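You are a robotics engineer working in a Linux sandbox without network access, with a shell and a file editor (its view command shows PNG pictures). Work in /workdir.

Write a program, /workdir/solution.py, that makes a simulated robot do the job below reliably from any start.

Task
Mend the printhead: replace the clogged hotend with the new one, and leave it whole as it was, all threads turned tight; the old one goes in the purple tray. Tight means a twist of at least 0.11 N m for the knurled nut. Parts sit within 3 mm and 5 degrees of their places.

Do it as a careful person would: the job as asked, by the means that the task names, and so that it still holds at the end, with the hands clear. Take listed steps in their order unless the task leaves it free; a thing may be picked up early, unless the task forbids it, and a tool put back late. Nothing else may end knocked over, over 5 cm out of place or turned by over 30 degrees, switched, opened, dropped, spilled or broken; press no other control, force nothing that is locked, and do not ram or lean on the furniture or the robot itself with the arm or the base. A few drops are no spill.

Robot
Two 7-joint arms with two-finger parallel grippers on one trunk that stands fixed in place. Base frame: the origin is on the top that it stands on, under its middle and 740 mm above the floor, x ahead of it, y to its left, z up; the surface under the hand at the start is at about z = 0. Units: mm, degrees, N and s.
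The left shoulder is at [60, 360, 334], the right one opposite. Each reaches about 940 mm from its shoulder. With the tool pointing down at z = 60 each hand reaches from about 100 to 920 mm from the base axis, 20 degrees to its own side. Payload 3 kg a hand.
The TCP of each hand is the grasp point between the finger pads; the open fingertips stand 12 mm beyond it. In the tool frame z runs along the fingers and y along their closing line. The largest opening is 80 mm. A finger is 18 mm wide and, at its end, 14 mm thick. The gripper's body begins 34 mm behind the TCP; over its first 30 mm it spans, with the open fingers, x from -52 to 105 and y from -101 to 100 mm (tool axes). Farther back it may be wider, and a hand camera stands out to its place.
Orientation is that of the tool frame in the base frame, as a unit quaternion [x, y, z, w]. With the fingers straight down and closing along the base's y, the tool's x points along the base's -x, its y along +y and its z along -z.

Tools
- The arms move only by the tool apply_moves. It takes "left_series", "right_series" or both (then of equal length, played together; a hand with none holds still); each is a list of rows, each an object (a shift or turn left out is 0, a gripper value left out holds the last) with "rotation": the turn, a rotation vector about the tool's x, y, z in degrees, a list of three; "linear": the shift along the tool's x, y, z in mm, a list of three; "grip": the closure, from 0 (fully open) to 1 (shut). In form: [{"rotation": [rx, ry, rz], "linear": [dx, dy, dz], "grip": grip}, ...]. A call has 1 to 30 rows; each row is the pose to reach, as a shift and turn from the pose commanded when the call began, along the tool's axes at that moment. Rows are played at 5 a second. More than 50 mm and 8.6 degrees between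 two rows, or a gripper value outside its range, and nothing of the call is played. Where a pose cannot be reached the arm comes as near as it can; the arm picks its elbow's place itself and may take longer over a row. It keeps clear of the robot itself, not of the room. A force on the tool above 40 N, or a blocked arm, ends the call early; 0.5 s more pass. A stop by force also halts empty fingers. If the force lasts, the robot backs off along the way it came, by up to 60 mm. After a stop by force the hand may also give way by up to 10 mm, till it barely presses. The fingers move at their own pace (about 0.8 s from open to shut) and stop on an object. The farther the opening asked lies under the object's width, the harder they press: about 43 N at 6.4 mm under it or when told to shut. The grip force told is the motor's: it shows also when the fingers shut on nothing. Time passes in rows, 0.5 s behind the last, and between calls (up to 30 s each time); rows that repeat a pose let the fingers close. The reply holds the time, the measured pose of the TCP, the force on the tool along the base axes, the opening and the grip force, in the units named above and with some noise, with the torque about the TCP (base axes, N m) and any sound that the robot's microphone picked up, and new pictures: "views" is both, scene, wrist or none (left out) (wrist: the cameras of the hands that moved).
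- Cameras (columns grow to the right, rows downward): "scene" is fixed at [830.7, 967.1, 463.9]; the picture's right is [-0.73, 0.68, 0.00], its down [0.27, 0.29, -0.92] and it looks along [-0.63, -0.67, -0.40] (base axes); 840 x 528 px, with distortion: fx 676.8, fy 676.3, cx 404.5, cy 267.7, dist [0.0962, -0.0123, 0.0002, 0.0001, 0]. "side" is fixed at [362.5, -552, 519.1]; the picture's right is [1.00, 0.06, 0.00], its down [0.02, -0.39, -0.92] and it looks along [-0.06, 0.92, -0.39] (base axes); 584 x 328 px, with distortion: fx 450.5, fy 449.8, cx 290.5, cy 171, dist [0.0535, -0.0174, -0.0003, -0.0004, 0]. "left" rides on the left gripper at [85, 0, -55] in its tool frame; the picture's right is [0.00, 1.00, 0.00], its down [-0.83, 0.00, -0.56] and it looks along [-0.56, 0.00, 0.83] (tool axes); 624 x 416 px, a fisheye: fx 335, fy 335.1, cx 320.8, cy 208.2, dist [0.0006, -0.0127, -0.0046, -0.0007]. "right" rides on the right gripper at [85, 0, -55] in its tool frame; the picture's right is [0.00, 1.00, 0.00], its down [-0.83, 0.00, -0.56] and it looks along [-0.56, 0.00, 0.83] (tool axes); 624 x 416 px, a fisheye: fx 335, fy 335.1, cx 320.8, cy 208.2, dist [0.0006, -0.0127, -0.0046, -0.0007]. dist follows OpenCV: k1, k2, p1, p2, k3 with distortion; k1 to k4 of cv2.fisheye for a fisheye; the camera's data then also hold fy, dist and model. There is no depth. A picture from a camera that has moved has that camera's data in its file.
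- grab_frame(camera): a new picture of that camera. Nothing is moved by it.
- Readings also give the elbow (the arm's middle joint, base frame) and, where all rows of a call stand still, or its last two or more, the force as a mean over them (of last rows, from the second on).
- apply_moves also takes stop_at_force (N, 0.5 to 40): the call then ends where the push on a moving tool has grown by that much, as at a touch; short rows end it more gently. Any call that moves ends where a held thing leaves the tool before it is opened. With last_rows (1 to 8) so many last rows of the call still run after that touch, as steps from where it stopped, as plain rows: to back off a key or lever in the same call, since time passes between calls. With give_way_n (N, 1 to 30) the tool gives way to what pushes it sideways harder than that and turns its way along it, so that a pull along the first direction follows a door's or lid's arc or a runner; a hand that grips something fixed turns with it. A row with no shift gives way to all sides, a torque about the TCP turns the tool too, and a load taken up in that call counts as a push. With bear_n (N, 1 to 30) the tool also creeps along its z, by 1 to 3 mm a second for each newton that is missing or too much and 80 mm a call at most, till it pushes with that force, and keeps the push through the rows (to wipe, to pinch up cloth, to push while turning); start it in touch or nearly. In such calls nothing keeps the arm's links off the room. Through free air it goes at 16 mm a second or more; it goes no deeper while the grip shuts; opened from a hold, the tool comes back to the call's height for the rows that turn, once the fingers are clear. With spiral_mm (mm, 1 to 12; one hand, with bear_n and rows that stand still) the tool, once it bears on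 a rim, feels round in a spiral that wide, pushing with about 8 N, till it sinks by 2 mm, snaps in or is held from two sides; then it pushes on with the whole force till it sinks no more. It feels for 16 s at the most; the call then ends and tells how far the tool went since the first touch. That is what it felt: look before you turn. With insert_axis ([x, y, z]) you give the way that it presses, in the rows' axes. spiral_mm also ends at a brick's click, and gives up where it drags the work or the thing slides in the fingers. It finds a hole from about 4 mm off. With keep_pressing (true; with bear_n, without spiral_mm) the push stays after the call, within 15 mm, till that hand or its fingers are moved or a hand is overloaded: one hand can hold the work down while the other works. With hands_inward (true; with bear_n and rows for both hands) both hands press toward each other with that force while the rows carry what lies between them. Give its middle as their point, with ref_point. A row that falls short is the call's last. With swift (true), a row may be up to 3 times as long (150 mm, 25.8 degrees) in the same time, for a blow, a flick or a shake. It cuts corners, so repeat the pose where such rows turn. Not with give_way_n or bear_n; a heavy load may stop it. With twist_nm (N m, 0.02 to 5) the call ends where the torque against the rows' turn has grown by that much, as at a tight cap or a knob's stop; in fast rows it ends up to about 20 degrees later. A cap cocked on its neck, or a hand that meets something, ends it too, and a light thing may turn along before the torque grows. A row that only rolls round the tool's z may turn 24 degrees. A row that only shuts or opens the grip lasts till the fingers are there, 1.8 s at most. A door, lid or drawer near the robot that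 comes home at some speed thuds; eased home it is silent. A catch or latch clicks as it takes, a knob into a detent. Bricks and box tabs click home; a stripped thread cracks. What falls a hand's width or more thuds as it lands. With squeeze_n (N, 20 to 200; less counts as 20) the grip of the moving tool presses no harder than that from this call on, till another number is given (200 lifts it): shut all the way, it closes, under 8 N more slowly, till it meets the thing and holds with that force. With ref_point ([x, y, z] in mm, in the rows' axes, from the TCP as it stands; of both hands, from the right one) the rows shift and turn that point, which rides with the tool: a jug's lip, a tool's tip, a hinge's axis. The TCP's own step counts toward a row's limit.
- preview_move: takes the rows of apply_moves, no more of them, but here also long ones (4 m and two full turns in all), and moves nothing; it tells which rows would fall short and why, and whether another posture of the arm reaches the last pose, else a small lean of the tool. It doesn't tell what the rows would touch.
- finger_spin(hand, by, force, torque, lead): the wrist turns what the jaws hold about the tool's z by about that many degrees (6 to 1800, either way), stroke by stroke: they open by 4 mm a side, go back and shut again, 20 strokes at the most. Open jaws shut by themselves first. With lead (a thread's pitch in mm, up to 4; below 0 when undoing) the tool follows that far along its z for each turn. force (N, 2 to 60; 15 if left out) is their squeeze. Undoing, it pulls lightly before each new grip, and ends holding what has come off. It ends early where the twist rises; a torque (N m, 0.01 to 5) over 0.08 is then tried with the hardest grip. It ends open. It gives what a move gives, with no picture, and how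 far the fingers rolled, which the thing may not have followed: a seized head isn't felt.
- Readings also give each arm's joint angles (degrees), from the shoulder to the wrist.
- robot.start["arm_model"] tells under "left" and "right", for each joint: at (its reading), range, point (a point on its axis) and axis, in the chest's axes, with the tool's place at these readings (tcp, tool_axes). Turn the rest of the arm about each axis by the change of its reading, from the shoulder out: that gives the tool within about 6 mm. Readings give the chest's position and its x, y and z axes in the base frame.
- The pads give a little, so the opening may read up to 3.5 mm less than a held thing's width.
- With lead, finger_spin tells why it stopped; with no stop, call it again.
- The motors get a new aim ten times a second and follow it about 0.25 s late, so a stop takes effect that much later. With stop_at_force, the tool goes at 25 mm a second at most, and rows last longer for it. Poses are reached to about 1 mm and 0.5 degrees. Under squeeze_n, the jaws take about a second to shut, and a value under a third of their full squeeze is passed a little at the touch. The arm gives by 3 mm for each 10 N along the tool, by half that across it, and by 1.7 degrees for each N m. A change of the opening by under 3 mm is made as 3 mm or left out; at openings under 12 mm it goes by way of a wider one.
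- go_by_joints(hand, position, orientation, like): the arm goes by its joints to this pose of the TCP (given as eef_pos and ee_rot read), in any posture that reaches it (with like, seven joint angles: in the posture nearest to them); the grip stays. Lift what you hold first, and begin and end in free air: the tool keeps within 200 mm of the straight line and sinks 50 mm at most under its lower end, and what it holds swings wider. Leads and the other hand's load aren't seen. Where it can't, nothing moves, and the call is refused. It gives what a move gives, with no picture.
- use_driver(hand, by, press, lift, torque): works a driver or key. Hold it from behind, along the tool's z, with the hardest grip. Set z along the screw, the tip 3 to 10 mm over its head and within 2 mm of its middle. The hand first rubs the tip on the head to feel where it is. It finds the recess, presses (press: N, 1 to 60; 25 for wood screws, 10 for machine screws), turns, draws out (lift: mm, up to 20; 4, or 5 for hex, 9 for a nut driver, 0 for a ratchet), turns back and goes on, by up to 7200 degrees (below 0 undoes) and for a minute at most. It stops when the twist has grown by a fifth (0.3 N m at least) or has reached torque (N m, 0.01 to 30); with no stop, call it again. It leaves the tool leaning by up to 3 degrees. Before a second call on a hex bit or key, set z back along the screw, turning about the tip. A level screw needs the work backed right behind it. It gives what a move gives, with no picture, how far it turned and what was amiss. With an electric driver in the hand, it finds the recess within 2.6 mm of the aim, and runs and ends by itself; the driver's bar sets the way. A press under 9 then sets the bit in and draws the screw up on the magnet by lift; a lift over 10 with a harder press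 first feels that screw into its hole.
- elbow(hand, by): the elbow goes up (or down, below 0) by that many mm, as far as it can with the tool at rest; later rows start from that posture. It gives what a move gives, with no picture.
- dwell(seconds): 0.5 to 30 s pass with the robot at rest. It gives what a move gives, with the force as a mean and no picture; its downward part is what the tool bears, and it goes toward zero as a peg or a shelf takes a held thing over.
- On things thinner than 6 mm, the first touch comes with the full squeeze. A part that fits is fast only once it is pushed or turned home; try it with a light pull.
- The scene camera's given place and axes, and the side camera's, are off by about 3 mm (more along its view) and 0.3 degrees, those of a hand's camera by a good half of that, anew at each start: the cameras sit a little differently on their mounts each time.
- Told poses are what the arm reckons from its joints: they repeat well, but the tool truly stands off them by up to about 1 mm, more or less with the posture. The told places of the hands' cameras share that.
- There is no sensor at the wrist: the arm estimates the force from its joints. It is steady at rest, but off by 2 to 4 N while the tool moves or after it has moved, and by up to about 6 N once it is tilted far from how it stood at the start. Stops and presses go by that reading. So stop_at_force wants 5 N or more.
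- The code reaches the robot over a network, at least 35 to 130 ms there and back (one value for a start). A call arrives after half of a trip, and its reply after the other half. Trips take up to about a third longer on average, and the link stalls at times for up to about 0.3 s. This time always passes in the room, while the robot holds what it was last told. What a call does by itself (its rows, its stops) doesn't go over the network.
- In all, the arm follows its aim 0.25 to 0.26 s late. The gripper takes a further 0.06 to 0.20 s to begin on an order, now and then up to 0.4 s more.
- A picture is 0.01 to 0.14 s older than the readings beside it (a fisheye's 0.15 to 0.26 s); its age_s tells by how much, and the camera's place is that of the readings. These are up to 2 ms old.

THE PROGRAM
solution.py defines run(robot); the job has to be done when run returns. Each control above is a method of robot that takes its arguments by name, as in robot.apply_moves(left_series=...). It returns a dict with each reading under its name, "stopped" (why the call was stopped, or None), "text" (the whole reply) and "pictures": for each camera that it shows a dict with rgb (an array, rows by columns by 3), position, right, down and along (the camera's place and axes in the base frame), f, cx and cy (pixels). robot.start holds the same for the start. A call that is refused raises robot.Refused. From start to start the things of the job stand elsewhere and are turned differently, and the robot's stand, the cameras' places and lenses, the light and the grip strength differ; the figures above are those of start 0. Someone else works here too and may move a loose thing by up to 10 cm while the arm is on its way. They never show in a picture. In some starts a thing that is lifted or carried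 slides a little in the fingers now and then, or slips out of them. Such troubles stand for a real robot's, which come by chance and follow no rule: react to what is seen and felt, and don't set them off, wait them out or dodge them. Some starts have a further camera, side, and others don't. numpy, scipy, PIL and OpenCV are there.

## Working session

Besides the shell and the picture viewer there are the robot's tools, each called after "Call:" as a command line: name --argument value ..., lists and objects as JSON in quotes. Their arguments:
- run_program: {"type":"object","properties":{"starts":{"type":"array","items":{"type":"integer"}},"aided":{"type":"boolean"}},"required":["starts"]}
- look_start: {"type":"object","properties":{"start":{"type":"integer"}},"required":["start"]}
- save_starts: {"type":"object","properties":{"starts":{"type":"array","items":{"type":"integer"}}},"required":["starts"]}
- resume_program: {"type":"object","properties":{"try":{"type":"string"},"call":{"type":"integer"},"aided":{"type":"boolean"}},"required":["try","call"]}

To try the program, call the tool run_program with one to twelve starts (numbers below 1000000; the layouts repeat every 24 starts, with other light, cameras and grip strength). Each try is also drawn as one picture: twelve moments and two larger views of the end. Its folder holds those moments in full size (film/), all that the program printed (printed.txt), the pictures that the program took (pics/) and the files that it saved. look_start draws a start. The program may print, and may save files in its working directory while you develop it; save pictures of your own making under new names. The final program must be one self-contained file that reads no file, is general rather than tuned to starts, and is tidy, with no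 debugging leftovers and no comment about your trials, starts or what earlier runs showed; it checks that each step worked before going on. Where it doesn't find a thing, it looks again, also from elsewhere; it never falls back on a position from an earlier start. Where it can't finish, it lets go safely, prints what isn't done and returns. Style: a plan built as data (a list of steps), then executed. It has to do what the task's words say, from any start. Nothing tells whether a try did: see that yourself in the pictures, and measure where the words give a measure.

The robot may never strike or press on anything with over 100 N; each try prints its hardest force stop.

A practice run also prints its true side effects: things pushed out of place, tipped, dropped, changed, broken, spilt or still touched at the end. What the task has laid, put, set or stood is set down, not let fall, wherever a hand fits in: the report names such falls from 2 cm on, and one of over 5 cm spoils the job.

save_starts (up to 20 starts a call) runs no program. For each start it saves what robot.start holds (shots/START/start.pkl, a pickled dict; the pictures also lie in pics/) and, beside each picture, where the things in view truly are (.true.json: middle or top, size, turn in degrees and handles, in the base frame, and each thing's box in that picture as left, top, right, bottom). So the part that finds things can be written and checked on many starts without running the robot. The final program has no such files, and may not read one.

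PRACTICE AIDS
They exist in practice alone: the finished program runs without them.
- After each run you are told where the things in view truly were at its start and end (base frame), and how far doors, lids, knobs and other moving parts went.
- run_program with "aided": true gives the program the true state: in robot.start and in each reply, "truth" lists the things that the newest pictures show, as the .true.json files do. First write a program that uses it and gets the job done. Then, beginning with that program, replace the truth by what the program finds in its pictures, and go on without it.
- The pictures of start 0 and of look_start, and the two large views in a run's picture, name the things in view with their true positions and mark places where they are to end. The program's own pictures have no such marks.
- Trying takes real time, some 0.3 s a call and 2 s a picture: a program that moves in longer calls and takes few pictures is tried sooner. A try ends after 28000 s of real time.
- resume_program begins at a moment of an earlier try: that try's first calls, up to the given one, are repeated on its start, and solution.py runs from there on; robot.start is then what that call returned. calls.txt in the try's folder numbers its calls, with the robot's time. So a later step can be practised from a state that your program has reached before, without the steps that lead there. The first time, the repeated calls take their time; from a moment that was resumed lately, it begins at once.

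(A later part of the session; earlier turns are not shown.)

```bash
cd /workdir; cat src/d_vision.py src/e_kinematics.py src/f_room.py
```

```text
# -------------------------------------------------------------------------------------- vision

CAMERA = pose(85, 0, -55, rz=90) @ pose(rx=-34.2)
FINGER_LINE = .69  # below this share of its height, a picture shows the hand itself

# Log red over green, log green over blue and log brightness, each less that of the wooden top:
# the usual value and its spread.
COLOURS = {
    'wood': ((0, -.01, -.1), (.045, .08, .5)),
    'pale': ((-.12, -.18, -.1), (.05, .06, .5)),
    'steel': ((-.15, -.29, -.5), (.06, .08, .45)),
    'dark': ((-.18, -.32, -1.2), (.07, .09, .45)),
    'black': ((-.14, -.28, -1.85), (.09, .12, .55)),
    'green': ((-.26, -.14, -.85), (.08, .1, .5)),
    'brass': ((.09, .6, -.5), (.1, .22, .65)),
    'blue': ((-.57, -.87, -.6), (.17, .22, .6)),
    'orange': ((.5, .5, -.5), (.16, .24, .6)),
    'red': ((.76, -.05, -.75), (.2, .17, .6)),
    'purple': ((.28, -1.1, -.6), (.19, .3, .6)),
}


def gripper(opening):
    """Fingers and palm in the tool frame."""
    solids = [box(None, 24, -103, 103, -100, -33)]
    for side in (-1, 1):
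        for half_x, inner, outer, back, front in ((11, 1.5, 17, -9, 14), (13, 2, 32, -40, -8)):
            solids.append(box(None, half_x, *sorted(side * (opening / 2 + np.array([inner, outer]))), back, front))
    return Shape(solids)


class View:
    """One picture of a hand camera, with the pose of the tool that took it."""

    def __init__(self, picture, tcp, opening, mount):
        self.picture, self.mount = picture, mount
        self.tool = pose(*tcp)
        self.tool[:3, :3] = np.array([picture['right'], picture['down'], picture['along']]).T @ CAMERA[:3, :3].T
        self.image = cv2.GaussianBlur(picture['rgb'].astype(np.float32), (0, 0), .6)
        self.blinds = [(gripper(opening), self.tool)]
        logs = np.log(cv2.GaussianBlur(self.image, (0, 0), .8) + 8)
        self.tones = np.dstack([logs[..., 0] - logs[..., 1], logs[..., 1] - logs[..., 2], logs.mean(2)])
        some = self.tones[::3, ::3].reshape(-1, 3)
        wood = some[((some > (.07, .2, 4.5)) & (some < (.27, .46, 6))).all(1)]
        self.tones -= np.median(wood, axis=0) if len(wood) > .02 * len(some) else (.15, .32, 4.9)

    @property
    def eye(self):
        return (self.tool @ self.mount)[:3, 3]

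    def project(self, points, correction=np.eye(4)):
        local = carry(inv(self.tool @ self.mount @ correction), points)
        radius = np.hypot(local[..., 0], local[..., 1]) + 1e-9
        angle = np.minimum(np.arctan2(radius, local[..., 2]), 1.3)
        bent = angle * np.polyval([*self.picture['dist'][::-1], 1], angle * angle) / radius
        p = self.picture
        return local[..., :2] * bent[..., None] * [p['f'], p['fy']] + [p['cx'], p['cy']]

    def shows(self, points):
        pixels = self.project(points)
        seen = ((pixels > 5) & (pixels < np.array(self.image.shape[1::-1]) - 6)).all(-1)
        for shape, place in self.blinds:
            seen &= ~shape.hides(carry(inv(place), points), carry(inv(place), self.eye))
        return seen

    def silhouette(self, solids):
        mask = np.zeros(self.image.shape[:2], np.uint8)
        for solid in solids:
            heights = np.linspace(solid.bottom, solid.top, 6)
            outline = carry(solid.frame, [(*point, z) for point in solid.rim[::4] for z in heights])
            outline = outline[carry(inv(self.tool @ self.mount), outline)[:, 2] > 30]
            if len(outline):
                cv2.fillConvexPoly(mask, cv2.convexHull(self.project(outline).astype(np.int32)), 1)
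        return mask

    def likeness(self, colour):
        usual, spread = np.array(COLOURS[colour], np.float32)
        return np.exp(-.35 * (((self.tones - usual) / spread) ** 2).sum(2))

    def spread_out(self, image, grid):
        """The image's values where a grid of points shows in it, and how well each point is seen."""
        rows, columns = image.shape
        clear = np.ones((rows, columns), np.float32)
        clear[int(FINGER_LINE * rows):] = 0
        pixels = self.project(grid).astype(np.float32)
        values, seen = (cv2.remap(layer, pixels[..., 0], pixels[..., 1], cv2.INTER_LINEAR) for layer in (image, clear))
        rays = self.eye - grid
        return values, seen * np.maximum(rays[..., 2], 0) ** 2 / dot(rays, rays) ** 2

    def contrast(self, pixels, normals, offsets):
        """How fast the colour changes along each normal, at offsets half a pixel apart."""
        steps = np.r_[offsets[0] - .5, offsets, offsets[-1] + .5]
        profile = 0
        for aside in (-.7, 0, .7):
            at = (pixels + aside * normals[:, ::-1] * [1, -1])[:, None] + steps[:, None] * normals[:, None]
            at = at.astype(np.float32)
            profile = profile + cv2.remap(self.image, at[..., 0], at[..., 1], cv2.INTER_CUBIC) / 3
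        return norm(profile[:, 2:] - profile[:, :-2], axis=2)


def sight(view, shape, place, free):
    """Where the shape's edges should show, their normals, and how they move with each unknown."""
    edges = shape.edges(carry(inv(place), view.eye))
    edges = edges[view.shows(carry(place, edges[:, :3]))]
    points = carry(place, edges[:, :3])
    pixels = view.project(points)
    normals = unit(view.project(carry(place, edges[:, :3] + .2 * edges[:, 3:])) - pixels)[:, ::-1] * [1, -1]
    slopes = []
    for k in free:
        nudge = pose(*np.eye(6)[k % 6] * .01)
        moved = view.project(carry(place @ nudge, edges[:, :3])) if k < 6 else view.project(points, nudge)
        slopes.append(dot(moved - pixels, normals) / .01)
    return pixels, normals, np.array(slopes).T


def snap(views, shape, guess, spans):
    """The pose within `spans` of the guess at which most edges meet a contrast, and its score."""
    free = np.flatnonzero(spans)
    total, count, trials = 0, 0, None
    for view in views:
        pixels, normals, slopes = sight(view, shape, guess, free)
        if len(pixels) < 10:
            continue
        if trials is None:
            travel = np.percentile(np.abs(slopes), 80, axis=0) * np.array(spans)[free]
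            trials = np.array(list(itertools.product(*(
                np.linspace(-span, span, 2 * int(np.clip(far / 1.3, 1, 11)) + 1)
                for span, far in zip(np.array(spans)[free], travel)))), np.float32)
        reach = int(np.abs(slopes).max(0) @ np.array(spans)[free]) + 6
        contrast = np.sqrt(view.contrast(pixels, normals, np.arange(-reach, reach + .1, .5)))
        ridge = ndimage.gaussian_filter1d(contrast, 1) - ndimage.gaussian_filter1d(contrast, 7)
        index = np.rint(2 * (trials @ slopes.T.astype(np.float32) + reach)).astype(int)
        total = total + np.minimum(ridge, 1.5)[np.arange(len(pixels)), index].sum(1)
        count += len(pixels)
    if not count:
        return guess, 0.
    step = np.zeros(6)
    step[free] = trials[total.argmax()]
    return guess @ pose(*step), total.max() / count


def fit(views, shape, guess, slack):
    """Lay the shape's edges on those in the pictures; returns the pose and the share that agrees.

    `slack` is how far each of the pose's six numbers may be off the guess; with six more numbers,
    the camera's place on its mount is found as well.
    """
    slack = np.array(slack, float)
    free = np.flatnonzero(slack)
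    place, moved, share = guess, np.zeros(len(free)), 0.
    for reach in (3.5, 2.5, 2, 1.5, 1.5):
        offsets = np.arange(-reach - .5, reach + .6, .5)
        slopes, misses, strengths = [], [], []
        for view in views:
            pixels, normals, slope = sight(view, shape, place, free)
            if len(pixels) < 10:
                continue
            contrast = view.contrast(pixels, normals, offsets)
            before, middle, after = contrast[:, :-2], contrast[:, 1:-1], contrast[:, 2:]
            peaks = (middle >= before) * (middle > after) * middle
            best = np.arange(len(pixels)), (peaks * np.exp(-.8 * (offsets[1:-1] / reach) ** 2)).argmax(1)
            bend = np.minimum((before - 2 * middle + after)[best], -1e-6)
            slopes.append(slope)
            misses.append(offsets[1:-1][best[1]] + np.clip(.25 * (before - after)[best] / bend, -.25, .25))
            strengths.append(np.clip((peaks[best] - 3) / 10, 0, 1))
        if not slopes:
            return guess, 0.
        slope, miss, strength = np.vstack(slopes), np.hstack(misses), np.hstack(strengths)
        change, prior = np.zeros(len(free)), slack[free] ** -2
        for _ in range(8):
            weight = 4 * strength / (1 + (4 * (miss - slope @ change) / reach) ** 2) ** 2
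            change = np.linalg.solve(np.diag(prior) + slope.T @ (slope * weight[:, None]),
                                     slope.T @ (weight * miss) - prior * moved)
        moved += change
        step = np.zeros(12)
        step[free] = change
        place = place @ pose(*step[:6])
        for view in views:
            view.mount = view.mount @ pose(*step[6:])
        share = ((np.abs(miss - slope @ change) < .7) & (strength > .15)).mean()
    return place, share


def ground(low, high, step, z=0.):
    """A level grid of points."""
    x, y = np.meshgrid(np.arange(low[0], high[0], step), np.arange(low[1], high[1], step), indexing='ij')
    return np.dstack([x, y, np.full(x.shape, z)])


def colour_marks(shape):
    """Points on top of a shape and round it, grouped by their colour and height."""
    corners = np.vstack([carry(s.frame, np.c_[s.rim, np.full(len(s.rim), z)])
                         for s in shape.solids for z in (s.bottom, s.top)])
    low, high = corners.min(0), corners.max(0)
    step = np.sqrt(np.prod((high - low)[:2])) / 9
    points = ground(low + step / 2, high, step).reshape(-1, 3)
    owners = [None] * len(points)
    for solid in shape.solids:
        middle = carry(solid.frame, [0, 0, (solid.top + solid.bottom) / 2])
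        top = middle[2] + (solid.top - solid.bottom) / 2 * abs(solid.frame[2, 2])
        for k in np.flatnonzero(solid.distance(points + middle * UP) < 0):
            if solid.colour and (owners[k] is None or top >= owners[k][1] - .5):
                owners[k] = solid.colour, round(top)
    marks = {owner: points[[o == owner for o in owners], :2] for owner in set(owners) if owner}
    outward = circle(np.arange(0, 360, 15))
    marks['wood', 4] = (low + high)[:2] / 2 + np.clip(1.4 * outward, -1, 1) * ((high - low)[:2] / 2 + 9)
    return marks


def search(views, shape, low, high, step, period=360):
    """The likeliest places of a shape on the table, by its colours: (score, pose), best first."""
    marks = colour_marks(shape)
    rim = int(max(norm(points, axis=1).max() for points in marks.values()) / step) + 2
    maps = {}
    for colour in {colour for colour, _ in marks}:
        layers = [view.likeness(colour) for view in views]
        for height in (height for other, height in marks if other == colour):
            grid = ground(np.array(low) - rim * step, np.array(high) + rim * step, step, height)
            values, weights = np.array([v.spread_out(layer, grid) for v, layer in zip(views, layers)]).swapaxes(0, 1)
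            maps[colour, height] = ((values * weights).sum(0) / (weights.sum(0) + 1e-9)).astype(np.float32)
    rows, columns = grid.shape[0] - 2 * rim, grid.shape[1] - 2 * rim
    yaws, scores = np.arange(0, max(period, 1), 10), []
    for yaw in yaws:
        logs = []
        for key, points in marks.items():
            cells = rim + np.rint(points @ pose(rz=yaw)[:2, :2].T / step).astype(int)
            logs.append(np.log(sum(maps[key][i:i + rows, j:j + columns] for i, j in cells) / len(cells) + .03))
        scores.append(np.exp(np.average(logs, axis=0, weights=[len(points) ** .5 for points in marks.values()])))
    scores, turns, found = np.max(scores, 0), np.argmax(scores, 0), []
    for _ in range(3):
        i, j = np.unravel_index(scores.argmax(), scores.shape)
        found.append((scores[i, j], pose(*grid[i + rim, j + rim, :2], rz=yaws[turns[i, j]])))
        scores[max(i - rim, 0):i + rim, max(j - rim, 0):j + rim] = 0
    return found


# ---------------------------------------------------------------------------------- kinematics

# The right arm; the left one is its mirror image.
SHOULDER = np.array([60., -360., 334.])
MIRROR = {'right': np.array([1., 1., 1.]), 'left': np.array([1., -1., 1.])}
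LOWEST, HIGHEST = np.array([[-164, -99, -164, 6, -164, -33, -209], [164, 99, 164, 174, 164, 179, 119.]])
UPPER_ARM, FOREARM, ELBOW_OFFSET, WRIST_OFFSET, HAND_LENGTH = 316, 384, 82.5, 88, 207

# For each joint: its axis, its place on the link before, and balls (x, y, z, radius) that fill its own link.
LINKS = (
    ('z', (0, 0, 0), ((0, 0, -150, 58), (0, -36, -76, 60), (0, -72, 0, 57), (0, 0, 0, 57))),
    ('y', (0, 0, 0), ((0, 72, 0, 57), (0, 36, 76, 60), (0, 0, 150, 58))),
    ('z', (0, 0, 0), ((0, 0, 220, 58), (41, 28, 268, 62), (ELBOW_OFFSET, 55, UPPER_ARM, 57))),
    ('y', (ELBOW_OFFSET, 0, UPPER_ARM), ((0, -55, 0, 57), (-41, -28, 50, 60), (-ELBOW_OFFSET, 0, 110, 58))),
    ('z', (-ELBOW_OFFSET, 0, FOREARM), ((0, 15, -205, 58), (0, 55, -135, 48), (0, 72, -65, 45), (0, 75, 0, 55))),
    ('y', (0, 0, 0), ((0, 0, 0, 50), (-WRIST_OFFSET, 0, -30, 47))),
    ('z', (-WRIST_OFFSET, 0, 0), ((0, 0, 65, 48),)),
)
RADII = [ball[3] for _, _, balls in LINKS for ball in balls]
TRUNK, FOLDING = 8, 15  # the balls before the first of these are the shoulder; those from the second on can meet it


def angle_about(axis, start, end):
    return np.degrees(np.arctan2(dot(np.cross(start, end), axis), dot(start, end)))


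def postures(hand, tool, step=3.):
    """All joint angles that reach a pose, one row for each step of the last joint and each branch."""
    mirror = MIRROR[hand]
    axes = mirror[:, None] * tool[:3, :3] * mirror
    rolls = np.arange(LOWEST[6], HIGHEST[6], step)
    wrist_branch, shoulder_branch = np.repeat([[1, -1, 1, -1], [1, 1, -1, -1]], len(rolls), 1)[..., None]
    rolls = np.tile(rolls, 4)
    outward = circle(180 - rolls) @ axes[:, :2].T
    sixth = np.cross(outward, axes[:, 2])
    span = mirror * tool[:3, 3] - HAND_LENGTH * axes[:, 2] - WRIST_OFFSET * outward - SHOULDER
    length, span = norm(span, axis=1, keepdims=True), unit(span)
    upper, lower = np.hypot(UPPER_ARM, ELBOW_OFFSET), np.hypot(FOREARM, ELBOW_OFFSET)
    with np.errstate(invalid='ignore'):
        at_wrist, at_shoulder = (np.arccos((length ** 2 + near ** 2 - far ** 2) / (2 * length * near))
                                 + np.arcsin(ELBOW_OFFSET / near) for near, far in ((lower, upper), (upper, lower)))
        flat = span - dot(span, sixth)[:, None] * sixth
        share = np.cos(at_wrist) / norm(flat, axis=1, keepdims=True)
        fifth = share * unit(flat) + wrist_branch * np.sqrt(1 - share ** 2) * np.cross(sixth, unit(flat))
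    fourth = unit(np.cross(span, fifth))
    third = np.cos(at_shoulder) * span + np.sin(at_shoulder) * np.cross(span, fourth)
    second = shoulder_branch * unit(np.cross(UP, third))
    joints = np.c_[angle_about(UP, [0, 1, 0], second), angle_about(second, UP, third),
                   angle_about(third, second, fourth), np.degrees(at_wrist + at_shoulder),
                   angle_about(fifth, fourth, sixth), angle_about(sixth, fifth, axes[:, 2]), rolls]
    return joints[((joints >= LOWEST) & (joints <= HIGHEST)).all(1)]


def skeleton(hand, joints):
    """For rows of joint angles: the poses of the tool, and the balls that fill the arm."""
    mirror, turn, origin, centres = MIRROR[hand], np.eye(3), SHOULDER, []
    for angles, (axis, offset, balls) in zip(joints.T, LINKS):
        origin = origin + turn @ offset
        turn = turn @ Rotation.from_euler(axis, angles[:, None], degrees=True).as_matrix()
        centres.append(origin[..., None, :] + np.array(balls)[:, :3] @ turn.swapaxes(1, 2))
    tools = np.tile(np.eye(4), (len(joints), 1, 1))
    tools[:, :3, :3] = mirror[:, None] * turn * mirror
    tools[:, :3, 3] = mirror * (origin + HAND_LENGTH * turn[..., 2])
    return tools, np.dstack([mirror * np.concatenate(centres, 1), np.tile(RADII, (len(joints), 1))])


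def hand_balls(opening):
    """Balls that fill the wrist, the camera, the palm and, the last four, the fingers, in the tool frame."""
    balls = [(0, 0, -195, 46), (0, 0, -66, 32), (-38, 0, -80, 22), (50, 0, -80, 18), (90, 0, -60, 24)]
    for y, z, radius in ((42, -66, 32), (80, -78, 28), (84, -52, 20),
                         (opening / 2 + 17, -20, 15), (opening / 2 + 7, 1, 11)):
        balls += [(0, y, z, radius), (0, -y, z, radius)]
    return np.array(balls, float)


def ball_gaps(some, others):
    """The free space between each of some balls and the nearest of the others."""
    some, others = some[..., :, None, :], others[..., None, :, :]
    return (norm(some[..., :3] - others[..., :3], axis=-1) - some[..., 3] - others[..., 3]).min(-1)


def outlook(hand, bearing, distance, height, pitch=0.):
    """The plain posture for a tool that looks down, at a bearing from its shoulder towards its own side."""
    shoulder = MIRROR[hand] * SHOULDER
    turn = pose(*shoulder[:2], height, rz=bearing * np.sign(shoulder[1]))
    joints = postures(hand, turn @ pose(distance, ry=180 + pitch), 1.)
    return joints[np.abs(joints[:, [2, 4]]).sum(1).argmin()]


def strain(joints):
    """How awkward each posture is: twisted, or close to the end of a joint's range."""
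    room = np.minimum(joints - LOWEST, HIGHEST - joints)
    twist = np.abs(joints[:, 2]) / 60 + np.abs(joints[:, 4]) / 60
    return twist + (np.maximum(1 - room / [20, 20, 20, 10, 12, 8, 30], 0) ** 2).sum(1) * 6


# ---------------------------------------------------------------------------------------- room

def stand():
    """The arms' columns and the mast between them."""
    solids = [post(None, 46, 0, 90), box(None, 85, -32, 32, 85, 125, x=-20),
              Solid(None, 18, 18, 18, 0, 700, pose(0, 3, 100, ry=-10.3), '')]
    for y in (-360, 360):
        solids += [box(None, 113, y - 92, y + 92, 0, 40, x=20, corner=75), post(None, 86, 0, 160, 60, y)]
    return Shape(solids)


def disc(radius):
    return cv2.getStructuringElement(cv2.MORPH_ELLIPSE, (2 * radius + 1, 2 * radius + 1))


class Room:
    """What stands on the table, apart from the things of the job, and where its top is bare."""

    LOW, HIGH, CELL, FINE, TALLEST, CLUTTER = np.array([-260, -960, 0]), np.array([1060, 960, 480]), 12, 4, 280, 45

    def __init__(self):
        self.stand = stand()
        self.columns = [post(None, 60, 0, 340, 60, y) for y in (-360, 360)]
        axes = (np.arange(low, high, self.CELL) for low, high in zip(self.LOW, (*self.HIGH[:2], self.TALLEST)))
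        self.voxels = np.stack(np.meshgrid(*axes, indexing='ij'), -1).astype(np.float32) + self.CELL / 2
        self.votes = np.zeros((3, *self.voxels.shape[:3]), np.float32)
        self.top = ground(self.LOW, self.HIGH, self.FINE)
        self.wood, self.weight = np.zeros((2, *self.top.shape[:2]))
        self.bare = np.zeros(self.top.shape[:2])
        self.fill(np.full(self.voxels.shape[:2], self.TALLEST))

    def fill(self, heights):
        free = heights[..., None] < np.arange(self.CELL / 2, self.HIGH[2], self.CELL)
        self.heights, self.field = heights, (ndimage.distance_transform_edt(free) - .5) * self.CELL

    def add(self, view, solids):
        """Carve away the space in front of the table tops and of the known `solids`."""
        red, green, bright = np.moveaxis(cv2.GaussianBlur(view.tones, (0, 0), .8), 2, 0)
        wood = (np.abs(red) < .075) & (green > -.1) & (green < .2) & (bright > -1.1)
        grey = (np.abs(red + .21) < .045) & (np.abs(green + .35) < .065) & (bright > -.45)
        card = (np.abs(red + .11) < .06) & (np.abs(green + .19) < .1) & ((bright > -.35) | (green > -.16))
        wood, grey, card = (cv2.morphologyEx(mask.astype(np.uint8), cv2.MORPH_OPEN, disc(radius))
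                            for mask, radius in ((wood, 2), (grey, 4), (card, 1)))
        empty = cv2.erode(wood | grey, disc(1)) | cv2.dilate(view.silhouette(solids), disc(4))
        telling = empty | (1 - cv2.dilate(view.silhouette(self.stand.solids + self.columns), disc(8)))
        telling[int(FINGER_LINE * len(telling)):] = 0
        layers = np.dstack([empty, telling, cv2.morphologyEx(card, cv2.MORPH_CLOSE, disc(12))]) * telling[..., None]
        pixels = view.project(self.voxels).reshape(len(self.voxels), -1, 2).astype(np.float32)
        votes = cv2.remap(layers, pixels, None, cv2.INTER_NEAREST).reshape(self.voxels.shape)
        self.votes += np.moveaxis(votes, 3, 0)
        values, weight = view.spread_out(wood.astype(np.float32), self.top)
        self.wood, self.weight = self.wood + values * weight, self.weight + weight

    def settle(self, solids):
        """Turn the votes into distances: low clutter counts, and tall cards that stand on the table."""
        self.bare = ndimage.distance_transform_edt(self.wood > .6 * self.weight + 1e-12) * self.FINE
        corners = cv2.convexHull(np.argwhere(self.bare > 40)[:, ::-1] * self.FINE // self.CELL)
        table = cv2.dilate(cv2.fillConvexPoly(np.zeros(self.voxels.shape[:2], np.uint8), corners, 1), disc(3))
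        (empty, looks, cards), heights = self.votes, self.voxels[..., 2]
        solid = (empty == 0) & (looks > 0)
        by_the_mast = (self.voxels[..., 0] < 110) & (np.abs(self.voxels[..., 1]) < 300)
        card = ndimage.binary_opening(solid & (cards > .55 * looks) & ~by_the_mast, np.ones((2, 2, 2)))
        labels = ndimage.label(card)[0]
        tall = (labels > 0) & np.isin(labels, labels[..., 0][table > 0])
        unseen = (empty == 0) & (looks < 2) & (heights > 2 * self.CLUTTER)
        tall = ndimage.binary_propagation(tall, np.ones((1, 1, 3)), tall | unseen)
        feet = self.voxels[:, :, 0]
        clear = (self.bare_radius(feet) > 16) | (Shape(solids).distance(feet) < 24)
        self.fill(((tall | (solid & (heights < self.CLUTTER))) * heights).max(2) * ~clear)

    def distance(self, points):
        index = np.moveaxis((points - self.LOW) / self.CELL - .5, -1, 0)
        return ndimage.map_coordinates(self.field, index, order=1, mode='nearest')

    def bare_radius(self, points):
        index = np.moveaxis((points[..., :2] - self.LOW[:2]) / self.FINE, -1, 0)
        return ndimage.map_coordinates(self.bare, index, order=1)
```

```bash
cd /workdir; cat src/g_arm.py src/h_planner.py src/i_eyes.py
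```

```text
# ----------------------------------------------------------------------------------------- arm

class Arm:
    """One arm: where its tool is (`place`), where it was last told to be (`aim`) and what it holds."""

    def __init__(self, robot, hand):
        self.robot, self.hand = robot, hand
        self.mount, self.doubt = CAMERA, 3.
        self.rest = outlook(hand, 140, 620, 520)
        self.load, self.awkward, self.refused = None, [], []
        self.read(robot.start)
        self.aim, self.hover = self.place, 420

    def read(self, reply):
        self.place = pose(*reply[f'{self.hand}_eef_pos'])
        self.place[:3, :3] = Rotation.from_quat(reply[f'{self.hand}_ee_rot']).as_matrix()
        self.joints = np.array(reply[f'{self.hand}_joint angles'], float)
        self.opening, self.squeeze = reply[f'{self.hand}_grip_width'], reply[f'{self.hand}_grip_force']
        if self.load and self.squeeze < 4:
            thing, self.load, self.aim = self.load, None, self.place
            thing.lose()
            raise Trouble(f'the {thing.name} slipped out of the fingers')

    def rows(self, way):
        """The rows for a list of (pose, opening or None)."""
        steps = [motion(self.aim, tool).tolist() for tool, _ in way]
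        return [{'linear': step[:3], 'rotation': step[3:], **({} if opening is None else {'grip': 1 - opening / 80})}
                for step, (_, opening) in zip(steps, way)]

    def reachable(self, tools):
        """How many of these poses, one after the other, are in reach."""
        rows = self.rows([(tool, None) for tool in tools])
        text = self.robot.preview_move(**{f'{self.hand}_series': rows})['text']
        short = re.search(r'fall short\D*(\d+)', text)
        return int(short[1]) - 1 if short else len(tools)

    def play(self, way, force=None):
        """Go through a list of (pose, opening or None); with `force`, tells whether a touch ended it."""
        options = {'stop_at_force': force} if force else {}
        for first in range(0, len(way), 30):
            part = way[first:first + 30]
            reply = self.robot.apply_moves(**{f'{self.hand}_series': self.rows(part)}, **options)
            tools, self.aim = [self.aim] + [tool for tool, _ in part], part[-1][0]
            self.read(reply)
            if reply['stopped'] and force and "row's line" in reply['text']:
                passed = [tool for start, end in zip(tools, tools[1:]) for tool in line(start, end, .2)]
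                self.aim = min(passed, key=lambda tool: norm(tool[:3, 3] - self.place[:3, 3]))
                return True
            self.check_arrival(reply)
        return False

    def check_arrival(self, reply):
        miss = motion(self.aim, self.place)
        if reply['stopped'] or norm(miss[:3]) > 6 or norm(miss[3:]) > 4:
            self.aim = self.place
            self.awkward.append(self.joints)
            raise Trouble(reply['stopped'] or f'the {self.hand} arm fell short')

    def move(self, goal, step=40., opening=None):
        self.play([(tool, opening) for tool in line(self.aim, goal, step)])

    def feel(self, goal, force, slowly=14.):
        """Go straight to a pose, the last stretch slowly; tells whether something was touched."""
        way = motion(self.aim, goal)
        share = 1 - slowly / (norm(way[:3]) + 1e-6)
        near = self.aim @ pose(*way * max(share, 0))
        tools = (line(self.aim, near, 5) if share > 0 else []) + line(near, goal, 2)
        return self.play([(tool, None) for tool in tools], force)

    def grip(self, opening):
        self.play([(self.aim, opening)])

    def rise(self):
        """Go straight up to the height that the tool came down from, as far as that is in reach."""
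        if self.hover > self.aim[2, 3] + 1:
            way = line(self.aim, raised(self.aim, self.hover - self.aim[2, 3]), 25)
            self.play([(tool, None) for tool in way[:self.reachable(way)]])

    def swing(self, joints):
        """Go to a posture by the joints; tells whether the robot would do so."""
        tool = skeleton(self.hand, joints[None])[0][0]
        orientation = Rotation.from_matrix(tool[:3, :3]).as_quat().tolist()
        try:
            reply = self.robot.go_by_joints(hand=self.hand, position=tool[:3, 3].tolist(), orientation=orientation,
                                            like=joints.tolist())
        except self.robot.Refused:
            self.refused.append((self.joints + joints) / 2)
            return False
        self.aim, self.hover = tool, tool[2, 3]
        self.read(reply)
        self.check_arrival(reply)
        return True

    def tighten(self, torque):
        """Let the wrist turn what is between the fingers; tells whether the twist rose to `torque`."""
        reply = self.robot.finger_spin(hand=self.hand, by=240, force=20, torque=torque, lead=PITCH)
        self.read(reply)
        self.aim = self.place
        return 'rose to the torque' in reply['text']

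    def look(self, opening=None):
        """Come to rest, with the fingers at this opening, and take a picture."""
        self.grip(opening)
        picture = self.robot.grab_frame(camera=self.hand)['pictures'][self.hand]
        return View(picture, self.place[:3, 3], self.opening, self.mount)


# ------------------------------------------------------------------------------------- planner

Reach = namedtuple('Reach', 'cost joints', defaults=(np.inf, None))

MARGIN, NARROW = 25, 8  # the free space that is wanted round the arm, and the least that will do
SHYNESS = 14  # the robot keeps its own parts this far apart
OVER_STUDS = 132  # the lowest TCP height at which a held part clears the head


def cheapest(options, price, patience=60):
    """The (cost, option) with the lowest cost; an option is a tuple that begins with a cost of its own."""
    best = np.inf, None
    for option in sorted(options, key=lambda option: option[0]):
        if option[0] >= best[0] or patience == 0:
            break
        cost = option[0] + price(*option[1:])
        patience -= bool(np.isfinite(cost))
        best = min(best, (cost, option), key=lambda pair: pair[0])
    return best


class Planner:
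    """Chooses postures and ways that keep an arm off the room, the things and the robot itself."""

    def __init__(self, things, arms):
        self.things, self.room, self.random = things, Room(), np.random.default_rng(0)
        self.idle = {arm.hand: skeleton(other.hand, other.rest[None])[1][0, :10] for arm, other in zip(arms, arms[::-1])}

    def gaps(self, arm, balls, touching=(), grounded=0):
        """The least free space round sets of balls; the last `grounded` of each may touch the table."""
        points, radii = balls[..., :3], balls[..., 3]
        floor = np.minimum(points[..., 2], self.room.distance(points) + np.interp(points[..., 2], (60, 130), (12, -6)))
        floor[..., floor.shape[-1] - grounded:] = np.inf
        free, low = np.minimum(floor, self.room.stand.distance(points) - SHYNESS), points[..., 2] - radii < 150
        for thing in self.things:
            if low.any() and not (thing.holder or thing.lost or thing in touching):
                free[low] = np.minimum(free[low], thing.distance(points[low]))
        return np.minimum(free - radii, ball_gaps(balls, self.idle[arm.hand]) - SHYNESS).min(-1)

    def arm_gaps(self, arm, joints, hand):
        """For rows of joint angles: the balls of the `hand`, and the free space round the rest of the arm."""
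        tools, balls = skeleton(arm.hand, joints)
        hands = np.tile(hand, (len(joints), 1, 1))
        hands[..., :3] = hand[:, :3] @ tools[:, :3, :3].swapaxes(1, 2) + tools[:, None, :3, 3]
        own = ball_gaps(np.concatenate([hands, balls[:, FOLDING:]], 1), balls[:, :TRUNK]).min(-1) - SHYNESS
        return hands, np.minimum(own, self.gaps(arm, balls[:, TRUNK:]))

    def priced(self, arm, tool, opening, touching=()):
        """The postures that reach a pose, and how awkward each is; infinitely so if it touches something."""
        hand = hand_balls(opening)
        gap = self.gaps(arm, np.c_[carry(tool, hand[:, :3]), hand[:, 3]], touching, 4)
        joints = postures(arm.hand, tool, 5.) if gap > 0 else np.zeros((0, 7))
        joints = joints[np.abs(joints[:, 2]) < 110]
        if not len(joints):
            return joints, np.zeros(0)
        gaps = np.minimum(self.arm_gaps(arm, joints, hand)[1], gap)
        failures = sum(np.abs(joints - tried).max(1) < 20 for tried in arm.awkward)
        costs = strain(joints) + 5 * np.maximum(1 - gaps / (MARGIN + 5), 0) ** 2 + 4 * failures
        return joints, np.where(gaps > 0, costs, np.inf)

    def reach(self, arm, tool, opening, touching=(), lowest=70):
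        """The best posture over a pose, at least `lowest` high, from which the tool can go straight down to it."""
        best = Reach()
        joints, costs = self.priced(arm, tool, opening, touching)
        for height, fine in ((45, 0), (75, 3), (105, 1.2), (OVER_STUDS, .6), (155, 0)):
            if np.isfinite(costs).any() and height >= tool[2, 3] - 5:
                above, prices = self.priced(arm, raised(tool, height - tool[2, 3]), opening, touching)
                jumps = norm(above[:, None] - joints, axis=2)
                smooth = jumps.min(1) < 40
                joints, costs = above[smooth], np.maximum(prices, costs[jumps.argmin(1)])[smooth]
                totals = costs + fine + np.abs(joints - arm.joints).max(1, initial=0) / 400
                if height >= lowest and totals.min(initial=np.inf) < best.cost:
                    best = Reach(totals.min(), joints[totals.argmin()])
        return best

    def sweep(self, arm, joints, touching=()):
        """The free space round the whole arm and its load, for rows of joint angles."""
        hand = hand_balls(arm.opening)
        if arm.load:
            solid = arm.load.bulk.solids[0]
            rim = carry(solid.frame, np.c_[solid.rim[4::9], np.full(8, solid.bottom)])
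            hand = np.r_[hand, np.c_[carry(arm.load.offset, rim), np.zeros(8)]]
        hands, gaps = self.arm_gaps(arm, joints, hand)
        return np.minimum(gaps, self.gaps(arm, hands, touching))

    def targets(self, arm, ends, trees):
        """Postures to grow the trees towards: first the plain ways round, then ever more at random."""
        axes = np.eye(7)
        own = axes[0] + axes[6]
        high = outlook(arm.hand, 0, 450, 450) * (1 - own)
        yield ends[1]
        for lift in (10, 22, 45):
            yield from (joints - lift * axes[1] for joints in (*ends, ends.mean(0)))
        for count in range(500):
            tree = trees[count % 2]
            joints = tree[self.random.integers(len(tree))][-1]
            yield joints * own + high if count % 5 == 0 else joints + self.random.normal(0, 14, 7)

    def route(self, arm, goal):
        """A roomy way to a posture, found by growing a tree of ways from each end; None if there is none."""
        def advance(start, end):
            joints = np.linspace(start, end, int(np.abs(end - start).max() / 2) + 2)
            wanted = np.minimum((end_gaps + np.abs(joints[:, None] - ends).max(2) / 2).min(1), margin) - 3
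            free = self.sweep(arm, joints) > wanted
            for refused in arm.refused:
                free &= np.abs(joints - refused).max(1) > 3
            return end if free.all() else joints[int(.7 * free.argmin())]

        ends, trees = np.array([arm.joints, goal]), ([[arm.joints]], [[goal]])
        end_gaps = self.sweep(arm, ends)
        for count, target in enumerate(self.targets(arm, ends, trees)):
            margin, target = np.interp(count, (100, 400), (MARGIN, NARROW)), np.clip(target, LOWEST + 4, HIGHEST - 4)
            for tree in trees[::(-1) ** count]:
                branch = min(tree, key=lambda way: norm(way[-1] - target))
                target = advance(branch[-1], target)
                tree.append(branch + [target])
            if trees[0][-1][-1] is trees[1][-1][-1]:
                break
        else:
            return None
        rest, way = trees[0][-1][1:] + trees[1][-1][-2::-1], [arm.joints]
        while rest:
            skip = next((k for k in range(len(rest) - 1, 0, -1) if advance(way[-1], rest[k]) is rest[k]), 0)
            way, rest = way + [rest[skip]], rest[skip + 1:]
        return legs(arm.hand, way)

    def spots(self, thing, near, arms):
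        """Bare places on the table for a thing, as (cost, pose): near a point, and handy for these arms."""
        points = ground(near[:2] - 600, near[:2] + 600, 24).reshape(-1, 3)
        space = self.room.bare_radius(points)
        for other in self.things:
            if other is not thing and not (other.holder or other.lost):
                space = np.minimum(space, other.distance(points + 5 * UP) - 10)
        costs = norm(points[:, :2] - near[:2], axis=1) / 150 + np.maximum(thing.radius + 35 - space, 0) / 20
        costs += np.maximum(160 - points[:, 0], 0) / 40
        for arm in arms:
            away = norm((points - MIRROR[arm.hand] * SHOULDER)[:, :2], axis=1)
            costs += np.maximum(np.abs(away - 540) - 200, 0) / 30
            space[np.abs(away - 500) > 290] = 0
        return [(cost, pose(*point)) for cost, point, free in zip(costs, points, space) if free > thing.radius + 20]

    def viewpoints(self, arm, target):
        """Postures that look down on the surroundings of a point, from different sides; the best first."""
        found = []
        for yaw in range(0, 360, 60):
            options = [(abs(lean) / 20, pose(*target[:2], rz=yaw) @ pose(ry=180 + lean) @ pose(42, 0, -230))
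                       for lean in (0, -15, 15, -30, 30)]
            cost, option = cheapest(options, lambda tool: self.priced(arm, tool, 80)[1].min(initial=np.inf))
            if option:
                joints, costs = self.priced(arm, option[1], 80)
                found.append((cost, joints[costs.argmin()]))
        return sorted(found, key=lambda pair: pair[0])


def legs(hand, way):
    """The postures to go to, with more of them where the tool would swing wide or sink."""
    if len(way) > 2:
        return legs(hand, way[:2]) + legs(hand, way[1:])
    path = skeleton(hand, np.linspace(way[0], way[-1], 15))[0][:, :3, 3]
    wide = norm(path - np.linspace(path[0], path[-1], 15), axis=1).max() > 120
    if wide or path[:, 2].min() < path[[0, -1], 2].min() - 30:
        return legs(hand, [way[0], (way[0] + way[1]) / 2, way[1]])
    return [way[-1]]


# ------------------------------------------------------------------------------ finding things

RECOGNISED = .36  # the least agreement between a shape's edges and a picture
COLOURED = .33  # the least agreement between a shape's colours and the pictures


class Eyes:
    """Keeps what is known about the things' places in line with the pictures."""

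    def __init__(self, things):
        self.things, self.head = list(things.values()), things['carriage']
        self.table, self.false_leads = 0., []

    def whole(self, thing):
        """A thing's shape, with all that sits on it."""
        shape = thing.shape
        for part in self.things:
            if part.holder is thing:
                shape = shape.joined(part.shape, part.offset)
        return shape

    def match(self, view, thing, guess, spans, slack, shape=None):
        """Lay a thing on a picture, within `spans` of a guess: (how well it agrees, its pose)."""
        hand = view.blinds
        view.blinds = hand + [(other.shape, other.place) for other in self.things
                              if other not in (thing, thing.holder) and not other.lost
                              and not (shape and other.holder is thing) and norm((other.place - guess)[:2, 3]) < 200]
        turnable = np.array([1, 1, 1, 1, 1, thing.period > 0])
        place, score = snap([view], shape or thing.shape, guess, turnable * spans)
        place, share = fit([view], shape or thing.shape, place, turnable * slack)
        view.blinds = hand
        return min(score, share), place

    def sightings(self, views, thing, middle, span):
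        """Places within `span` of a point where the table shows a thing's colours, the likeliest first."""
        step = np.clip(max(thing.radius / 12, span / 200), 2, 6)
        found = search(views, self.whole(thing), middle[:2] - span, middle[:2] + span, step, thing.period)
        taken = [other for other in self.things if other is not thing and not (other.holder or other.lost)]
        return [level(place, self.table) for score, place in found if score > COLOURED
                and all(other.distance(place[:3, 3] + 5 * UP) > 3 for other in taken)
                and sum(lead is thing and norm((there - place)[:2, 3]) < 15 for lead, there in self.false_leads) < 2]

    def spot(self, views, thing, middle, span):
        """Find a thing roughly, from afar; tells whether it was seen."""
        places = self.sightings(views, thing, middle, span)
        if places:
            thing.put(places[0])
        return bool(places)

    def locate(self, view, thing, doubt):
        """Find a thing exactly, on the table right below; `doubt` is how far the camera may be off in height.

        Returns the pose at which it appears, which is above or under the table by the camera's error.
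        """
        def best(guesses):
            trials = [self.match(view, thing, raised(guess, z), (5, 5, 0, 0, 0, 8), (2, 2, doubt, 0, 0, 2), shape)
                      for guess in guesses for z in ((0, -3, 3, -6, 6) if doubt > 1 else (0,))]
            return max([(quality, place), *trials], key=lambda pair: pair[0])

        shape, known = self.whole(thing), level(thing.place, self.table)
        quality, place = 0, known
        quality, place = best([known])
        if quality < .7:
            turns = (0, 90) if thing.period == 180 else (0,)
            sighted = self.sightings([view], thing, known[:3, 3], 150)
            quality, place = best(there @ pose(rz=turn) for there in sighted for turn in turns)
        if quality < .5:
            quality, place = best(pose(*8 * way) @ known for way in circle(np.arange(0, 360, 60)))
        if quality < .7:
            quality, place = best([level(place, self.table)])
        if quality < RECOGNISED:
            thing.lose()
            self.false_leads.append((thing, known))
            raise Trouble(f'the {thing.name} is not where it was')
        turn = wrap(yaw_of(place) - yaw_of(known), thing.period) if thing.period else 0
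        along = (view.tool @ view.mount)[:3, 2]
        thing.put(pose(*place[:3, 3] + (self.table - place[2, 3]) / along[2] * along, rz=yaw_of(known) + turn))
        return place

    def follow_head(self, view):
        """Take note of the small shifts that the head makes when it is worked on."""
        before = self.head.place
        quality, place = self.match(view, self.head, before, (3, 3, 0, 0, 0, 2), (1.5, 1.5, 0, 0, 0, 1.5))
        if quality > 1.4 * RECOGNISED:
            self.head.put(place)
        else:
            self.locate(view, self.head, 0)
        if np.abs(motion(before, self.head.place)).max() > 8:
            raise Trouble('the head has moved')

    def follow_load(self, view, thing):
        """Measure how a thing sits in the fingers; tells whether it sits well enough to go on the head."""
        if thing.period:
            near = self.match(view, thing, thing.place, (0, 3, 3, 0, 0, 0), (.5, 2, 2, 2, 0, 1))
            wide = self.match(view, thing, thing.place, (0, 8, 8, 16, 0, 0), (.5, 2, 2, 3, 0, 1))
            quality, place = wide if wide[0] > near[0] + .15 else near
        else:
            quality, place = self.match(view, thing, thing.place, (0, 6, 0, 0, 0, 0), (.5, 1, .2, 0, 0, 0))
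        if quality < .8 * RECOGNISED:
            return False
        thing.put(place, thing.holder)
        x, _, z = thing.offset[:3, 3]
        upright = thing.offset[2, 2] < -np.cos(np.radians(3))
        return upright and abs(z - thing.grip[1]) < 4 and (thing.period or abs(x) < 1.8)

    def follow_part(self, view, thing):
        """Measure how a part sits on the head; tells whether it was seen there."""
        if 'hotend' in thing.name:
            spans, slack = (1.5, 4, 6, 0, 0, 0), (1, 2, 1.5, 2, 0, 2)
        else:
            spans, slack = (0, 0, 8, 0, 0, 0), np.array([.5, .5, 2, 1, 1, .5]) * [1, 1, 1, *[thing.period > 0] * 3]
        quality, place = self.match(view, thing, self.head.place @ raised(thing.seat, 3), spans, slack)
        if quality > RECOGNISED:
            thing.put(place, self.head)
        return quality > RECOGNISED

    def calibrate(self, arm, views, places):
        """From views of the head at several rolls, and where each put it: the camera's place, and the head's."""
        known = np.vstack([np.c_[np.eye(3), -(view.tool @ view.mount)[:3, :3]] / .3 for view in views])
        seen = np.hstack([place[:3, 3] for place in places]) / .3
        prior = np.diag([0, 0, 1 / .7, 1 / 2, 1 / 2, 1 / 3.5])
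        head, shift = np.linalg.lstsq(np.r_[known, prior], np.r_[seen, np.zeros(6)], rcond=None)[0].reshape(2, 3)
        for view in views:
            view.mount = view.mount @ pose(*shift)
        slack = 2, 2, .6, 0, 0, 2, 1.5, 1.5, 2, .2, .2, .2
        place, share = fit(views, self.whole(self.head), pose(*head, rz=yaw_of(places[0])), slack)
        if share < 1.4 * RECOGNISED:
            raise Trouble('the views of the head do not agree')
        self.head.put(place)
        arm.mount, arm.doubt, self.table = views[0].mount, .5, place[2, 3]
```

```bash
cd /workdir; cat src/j_job.py
```

```text
# ------------------------------------------------------------------------------------- the job

# A way to take a thing: the tool's pose on it, after the thing has been turned by `skew` about its z.
Hold = namedtuple('Hold', 'cost arm grasp skew')

# Bearing, distance and pitch of the views that cover the table.
SURVEY = {'left': ((45, 470, 35), (0, 560, 25), (-50, 450, 40)),
          'right': ((25, 520, 25), (-15, 620, 25), (-55, 450, 40))}
PALM_ON_STUD = 71  # a TCP height on the head that the palm lets it reach everywhere
RELAY = 3.5  # what it costs to set a thing down on the way and take it anew


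class Mover:
    """Takes the hands to the things, and the things to their places on the table."""

    def __init__(self, robot):
        self.robot, self.things = robot, make_things()
        self.head, self.tray = self.things['carriage'], self.things['tray']
        self.arms = [Arm(robot, 'left'), Arm(robot, 'right')]
        self.planner, self.eyes = Planner(list(self.things.values()), self.arms), Eyes(self.things)
        self.shifts = itertools.cycle((0, 20, -12))

    def travel(self, arm, goal):
        """Take an arm to a posture; the other one makes room first."""
        for other in self.arms:
            if other is not arm and goal is not arm.rest and np.abs(other.joints - other.rest).max() > 40:
                self.travel(other, other.rest)
        arm.rise()
        arm.refused.clear()
        for _ in range(4):
            way = self.planner.route(arm, goal)
            if way is None:
                break
            if all(arm.swing(joints) for joints in way):
                return
        arm.awkward.append(goal)
        raise Trouble(f'the {arm.hand} arm finds no way')

    def touched(self, thing, tool):
        """What the hand may come close to when it takes or leaves a thing at this pose."""
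        return [thing] + [other for other in (self.head, self.tray)
                          if other.distance(tool[:3, 3] * [1, 1, 0] + 14 * UP) < -7]

    def reach(self, arm, thing, tool):
        touching = self.touched(thing, tool)
        return self.planner.reach(arm, tool, thing.width + 12, touching, OVER_STUDS if self.head in touching else 70)

    def approach(self, arm, thing, tool):
        """Bring a hand over the pose at which it is to take or leave a thing."""
        above = raised(tool, arm.aim[2, 3] - tool[2, 3])
        reach = self.reach(arm, thing, tool)
        if reach.joints is None:
            raise Trouble(f'the {arm.hand} hand does not get at the {thing.name}')
        if np.abs(motion(arm.aim, above)).max() > 12 or np.abs(arm.joints - reach.joints).max() > 45:
            self.travel(arm, reach.joints)
        way = line(arm.aim, tool, 40)
        if arm.reachable(way) < len(way):
            arm.awkward.append(reach.joints)
            raise Trouble(f'the {arm.hand} hand does not get down to the {thing.name}')

    def survey(self):
        """Pictures of the whole table from high up, each time from somewhat other places."""
        shift, views = next(self.shifts), []
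        for arm in self.arms:
            for bearing, distance, pitch in SURVEY[arm.hand]:
                self.travel(arm, outlook(arm.hand, bearing + shift, distance, 430, pitch))
                views.append(arm.look())
        return views

    def find(self, thing):
        """Look for a thing round the place where it was, from several sides, and then all over the table."""
        middle, views = thing.place[:3, 3], []
        options = [(cost + arm.doubt, arm, joints) for arm in self.arms if not arm.load
                   for cost, joints in self.planner.viewpoints(arm, middle)]
        for _, arm, joints in sorted(options, key=lambda option: option[0])[:3]:
            self.travel(arm, joints)
            views.append(arm.look(80))
            if self.eyes.spot(views, thing, middle, 260):
                return
        if not self.eyes.spot(self.survey(), thing, np.array([400, 0]), 800):
            self.eyes.false_leads.clear()
            raise Trouble(f'the {thing.name} is nowhere to be seen')

    def holds(self, thing, arms, square=False):
        """The ways in which these arms may take a thing; `square` ones also serve on the head."""
        turns, leans, sides, skews = (0, 180), (0,), (0,), (0,)
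        if not thing.period:
            turns, skews = (0,), range(0, 360, 30)
        elif 'hotend' in thing.name and not square:
            leans, sides, skews = (0, -10, 10, -20, 20, -35, 35, -50, 50), (0, -14, 14), (0, -20, 20, -40, 40)
        return [Hold(turn / 200 + (abs(lean) + abs(side) + abs(skew) * (thing.period > 0)) / 10, arm,
                     thing.grasp(turn, lean, side), skew)
                for arm, turn, lean, side, skew in itertools.product(arms, turns, leans, sides, skews)]

    def best_hold(self, thing, place, holds):
        return cheapest(holds, lambda arm, grasp, skew: self.reach(arm, thing, place @ pose(rz=skew) @ grasp).cost)

    def visit(self, thing, holds, limit=np.inf):
        """Bring a hand close over a thing on the table and see where it lies; returns the hold, if any is in reach."""
        for _ in range(4):
            if thing.lost:
                self.find(thing)
            expected = thing.place
            cost, hold = self.best_hold(thing, expected, holds)
            if cost >= limit:
                return None
            tool = expected @ pose(rz=hold.skew) @ hold.grasp
            self.approach(hold.arm, thing, tool)
            hold.arm.move(raised(tool, 38), opening=thing.width + 16)
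            self.eyes.locate(hold.arm.look(), thing, hold.arm.doubt)
            if np.abs(motion(expected, thing.place)).max() < 4:
                return hold
        raise Trouble(f'the {thing.name} does not keep still')

    def straddle(self, arm, thing, tool, lowest=0.):
        """Go down with the open fingers on both sides of a thing, at least to `lowest` if not to the pose."""
        arm.move(raised(tool, arm.aim[2, 3] - tool[2, 3]))
        if arm.feel(tool, 9) and arm.aim[2, 3] > max(tool[2, 3] + 3, lowest):
            raise Trouble(f'the fingers do not get round the {thing.name}')

    def close_on(self, arm, thing, place):
        """Grip a thing, which thereby comes to lie at `place`."""
        arm.grip(thing.width - (4 if thing.period else 3))
        if arm.squeeze < 6 or abs(arm.opening - thing.width + 1) > 3:
            arm.grip(thing.width + 10)
            raise Trouble(f'the fingers have not got the {thing.name}')
        thing.put(place, arm)
        arm.load = thing

    def let_go(self, thing, holder=None):
        arm, thing.holder.load = thing.holder, None
        thing.put(thing.place if holder else level(thing.place, self.eyes.table), holder)
        arm.grip(thing.width + 9)

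    def pick(self, thing, holds, limit=np.inf):
        """Take a thing from the table with one of these holds; tells whether any was in reach."""
        hold = self.visit(thing, holds, limit)
        if hold:
            place = thing.place @ pose(rz=hold.skew)
            self.straddle(hold.arm, thing, place @ hold.grasp)
            self.close_on(hold.arm, thing, place)
            hold.arm.rise()
        return bool(hold)

    def lower(self, thing, place):
        """Lower the held thing until it rests at a place."""
        arm, tool = thing.holder, place @ inv(thing.offset)
        arm.move(raised(tool, arm.aim[2, 3] - tool[2, 3]))
        arm.move(raised(tool, min(32, arm.aim[2, 3] - tool[2, 3])))
        if arm.feel(raised(tool, -.5), 8) and arm.aim[2, 3] > tool[2, 3] + 12:
            raise Trouble(f'something is under the {thing.name}')

    def set_down(self, thing, holds=()):
        """Put the held thing on a bare spot of the table, where one of these `holds` can take it again."""
        arm, grasp = thing.holder, inv(thing.offset)

        def price(place):
            cost = self.reach(arm, thing, place @ grasp).cost
            return cost + self.best_hold(thing, place, holds)[0] - least if holds and cost < np.inf else cost

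        least = min([hold.cost for hold in holds], default=0)
        takers = [hold.arm for hold in holds if hold.cost == least][:1]
        options = [(cost + abs(wrap(turn)) / 300, level(spot @ pose(rz=yaw_of(thing.place) + turn), self.eyes.table))
                   for cost, spot in self.planner.spots(thing, self.head.place[:3, 3], {arm, *takers})
                   for turn in range(0, 360, 45)]
        option = cheapest(options, price)[1]
        if option is None:
            raise Trouble(f'there is no room for the {thing.name} on the table')
        self.approach(arm, thing, option[1] @ grasp)
        self.lower(thing, option[1])
        self.let_go(thing)
        arm.move(raised(arm.aim, 38))
        self.eyes.locate(arm.look(), thing, arm.doubt)

    def bring(self, thing, places, holds):
        """Carry a thing over one of these places, setting it down on the way if its hold has to change."""
        def best_place(arm, grasp):
            return cheapest([(0, place) for place in places], lambda place: self.reach(arm, thing, place @ grasp).cost)

        grasps = {(hold.arm, hold.grasp.tobytes()): hold.grasp for hold in holds}
        costs = {key: best_place(key[0], grasp)[0] for key, grasp in grasps.items()}
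        holds = [hold._replace(cost=hold.cost + costs[hold.arm, hold.grasp.tobytes()]) for hold in holds]
        relayed = RELAY + min(hold.cost for hold in holds)
        if thing.holder in self.arms:
            direct = best_place(thing.holder, inv(thing.offset))[0] < relayed
        else:
            others = self.holds(thing, self.arms)
            direct = self.pick(thing, holds, relayed + self.best_hold(thing, thing.place, others)[0])
            if not direct and not self.pick(thing, others):
                raise Trouble(f'no hand gets at the {thing.name}')
        if not direct:
            self.set_down(thing, holds)
            if not self.pick(thing, holds):
                raise Trouble(f'no hand can take the {thing.name} to its place')
        option = best_place(thing.holder, inv(thing.offset))[1]
        if option is None:
            self.set_down(thing)
            raise Trouble(f'the {thing.name} cannot be brought to its place')
        self.approach(thing.holder, thing, option[1] @ inv(thing.offset))
        return option[1]
```

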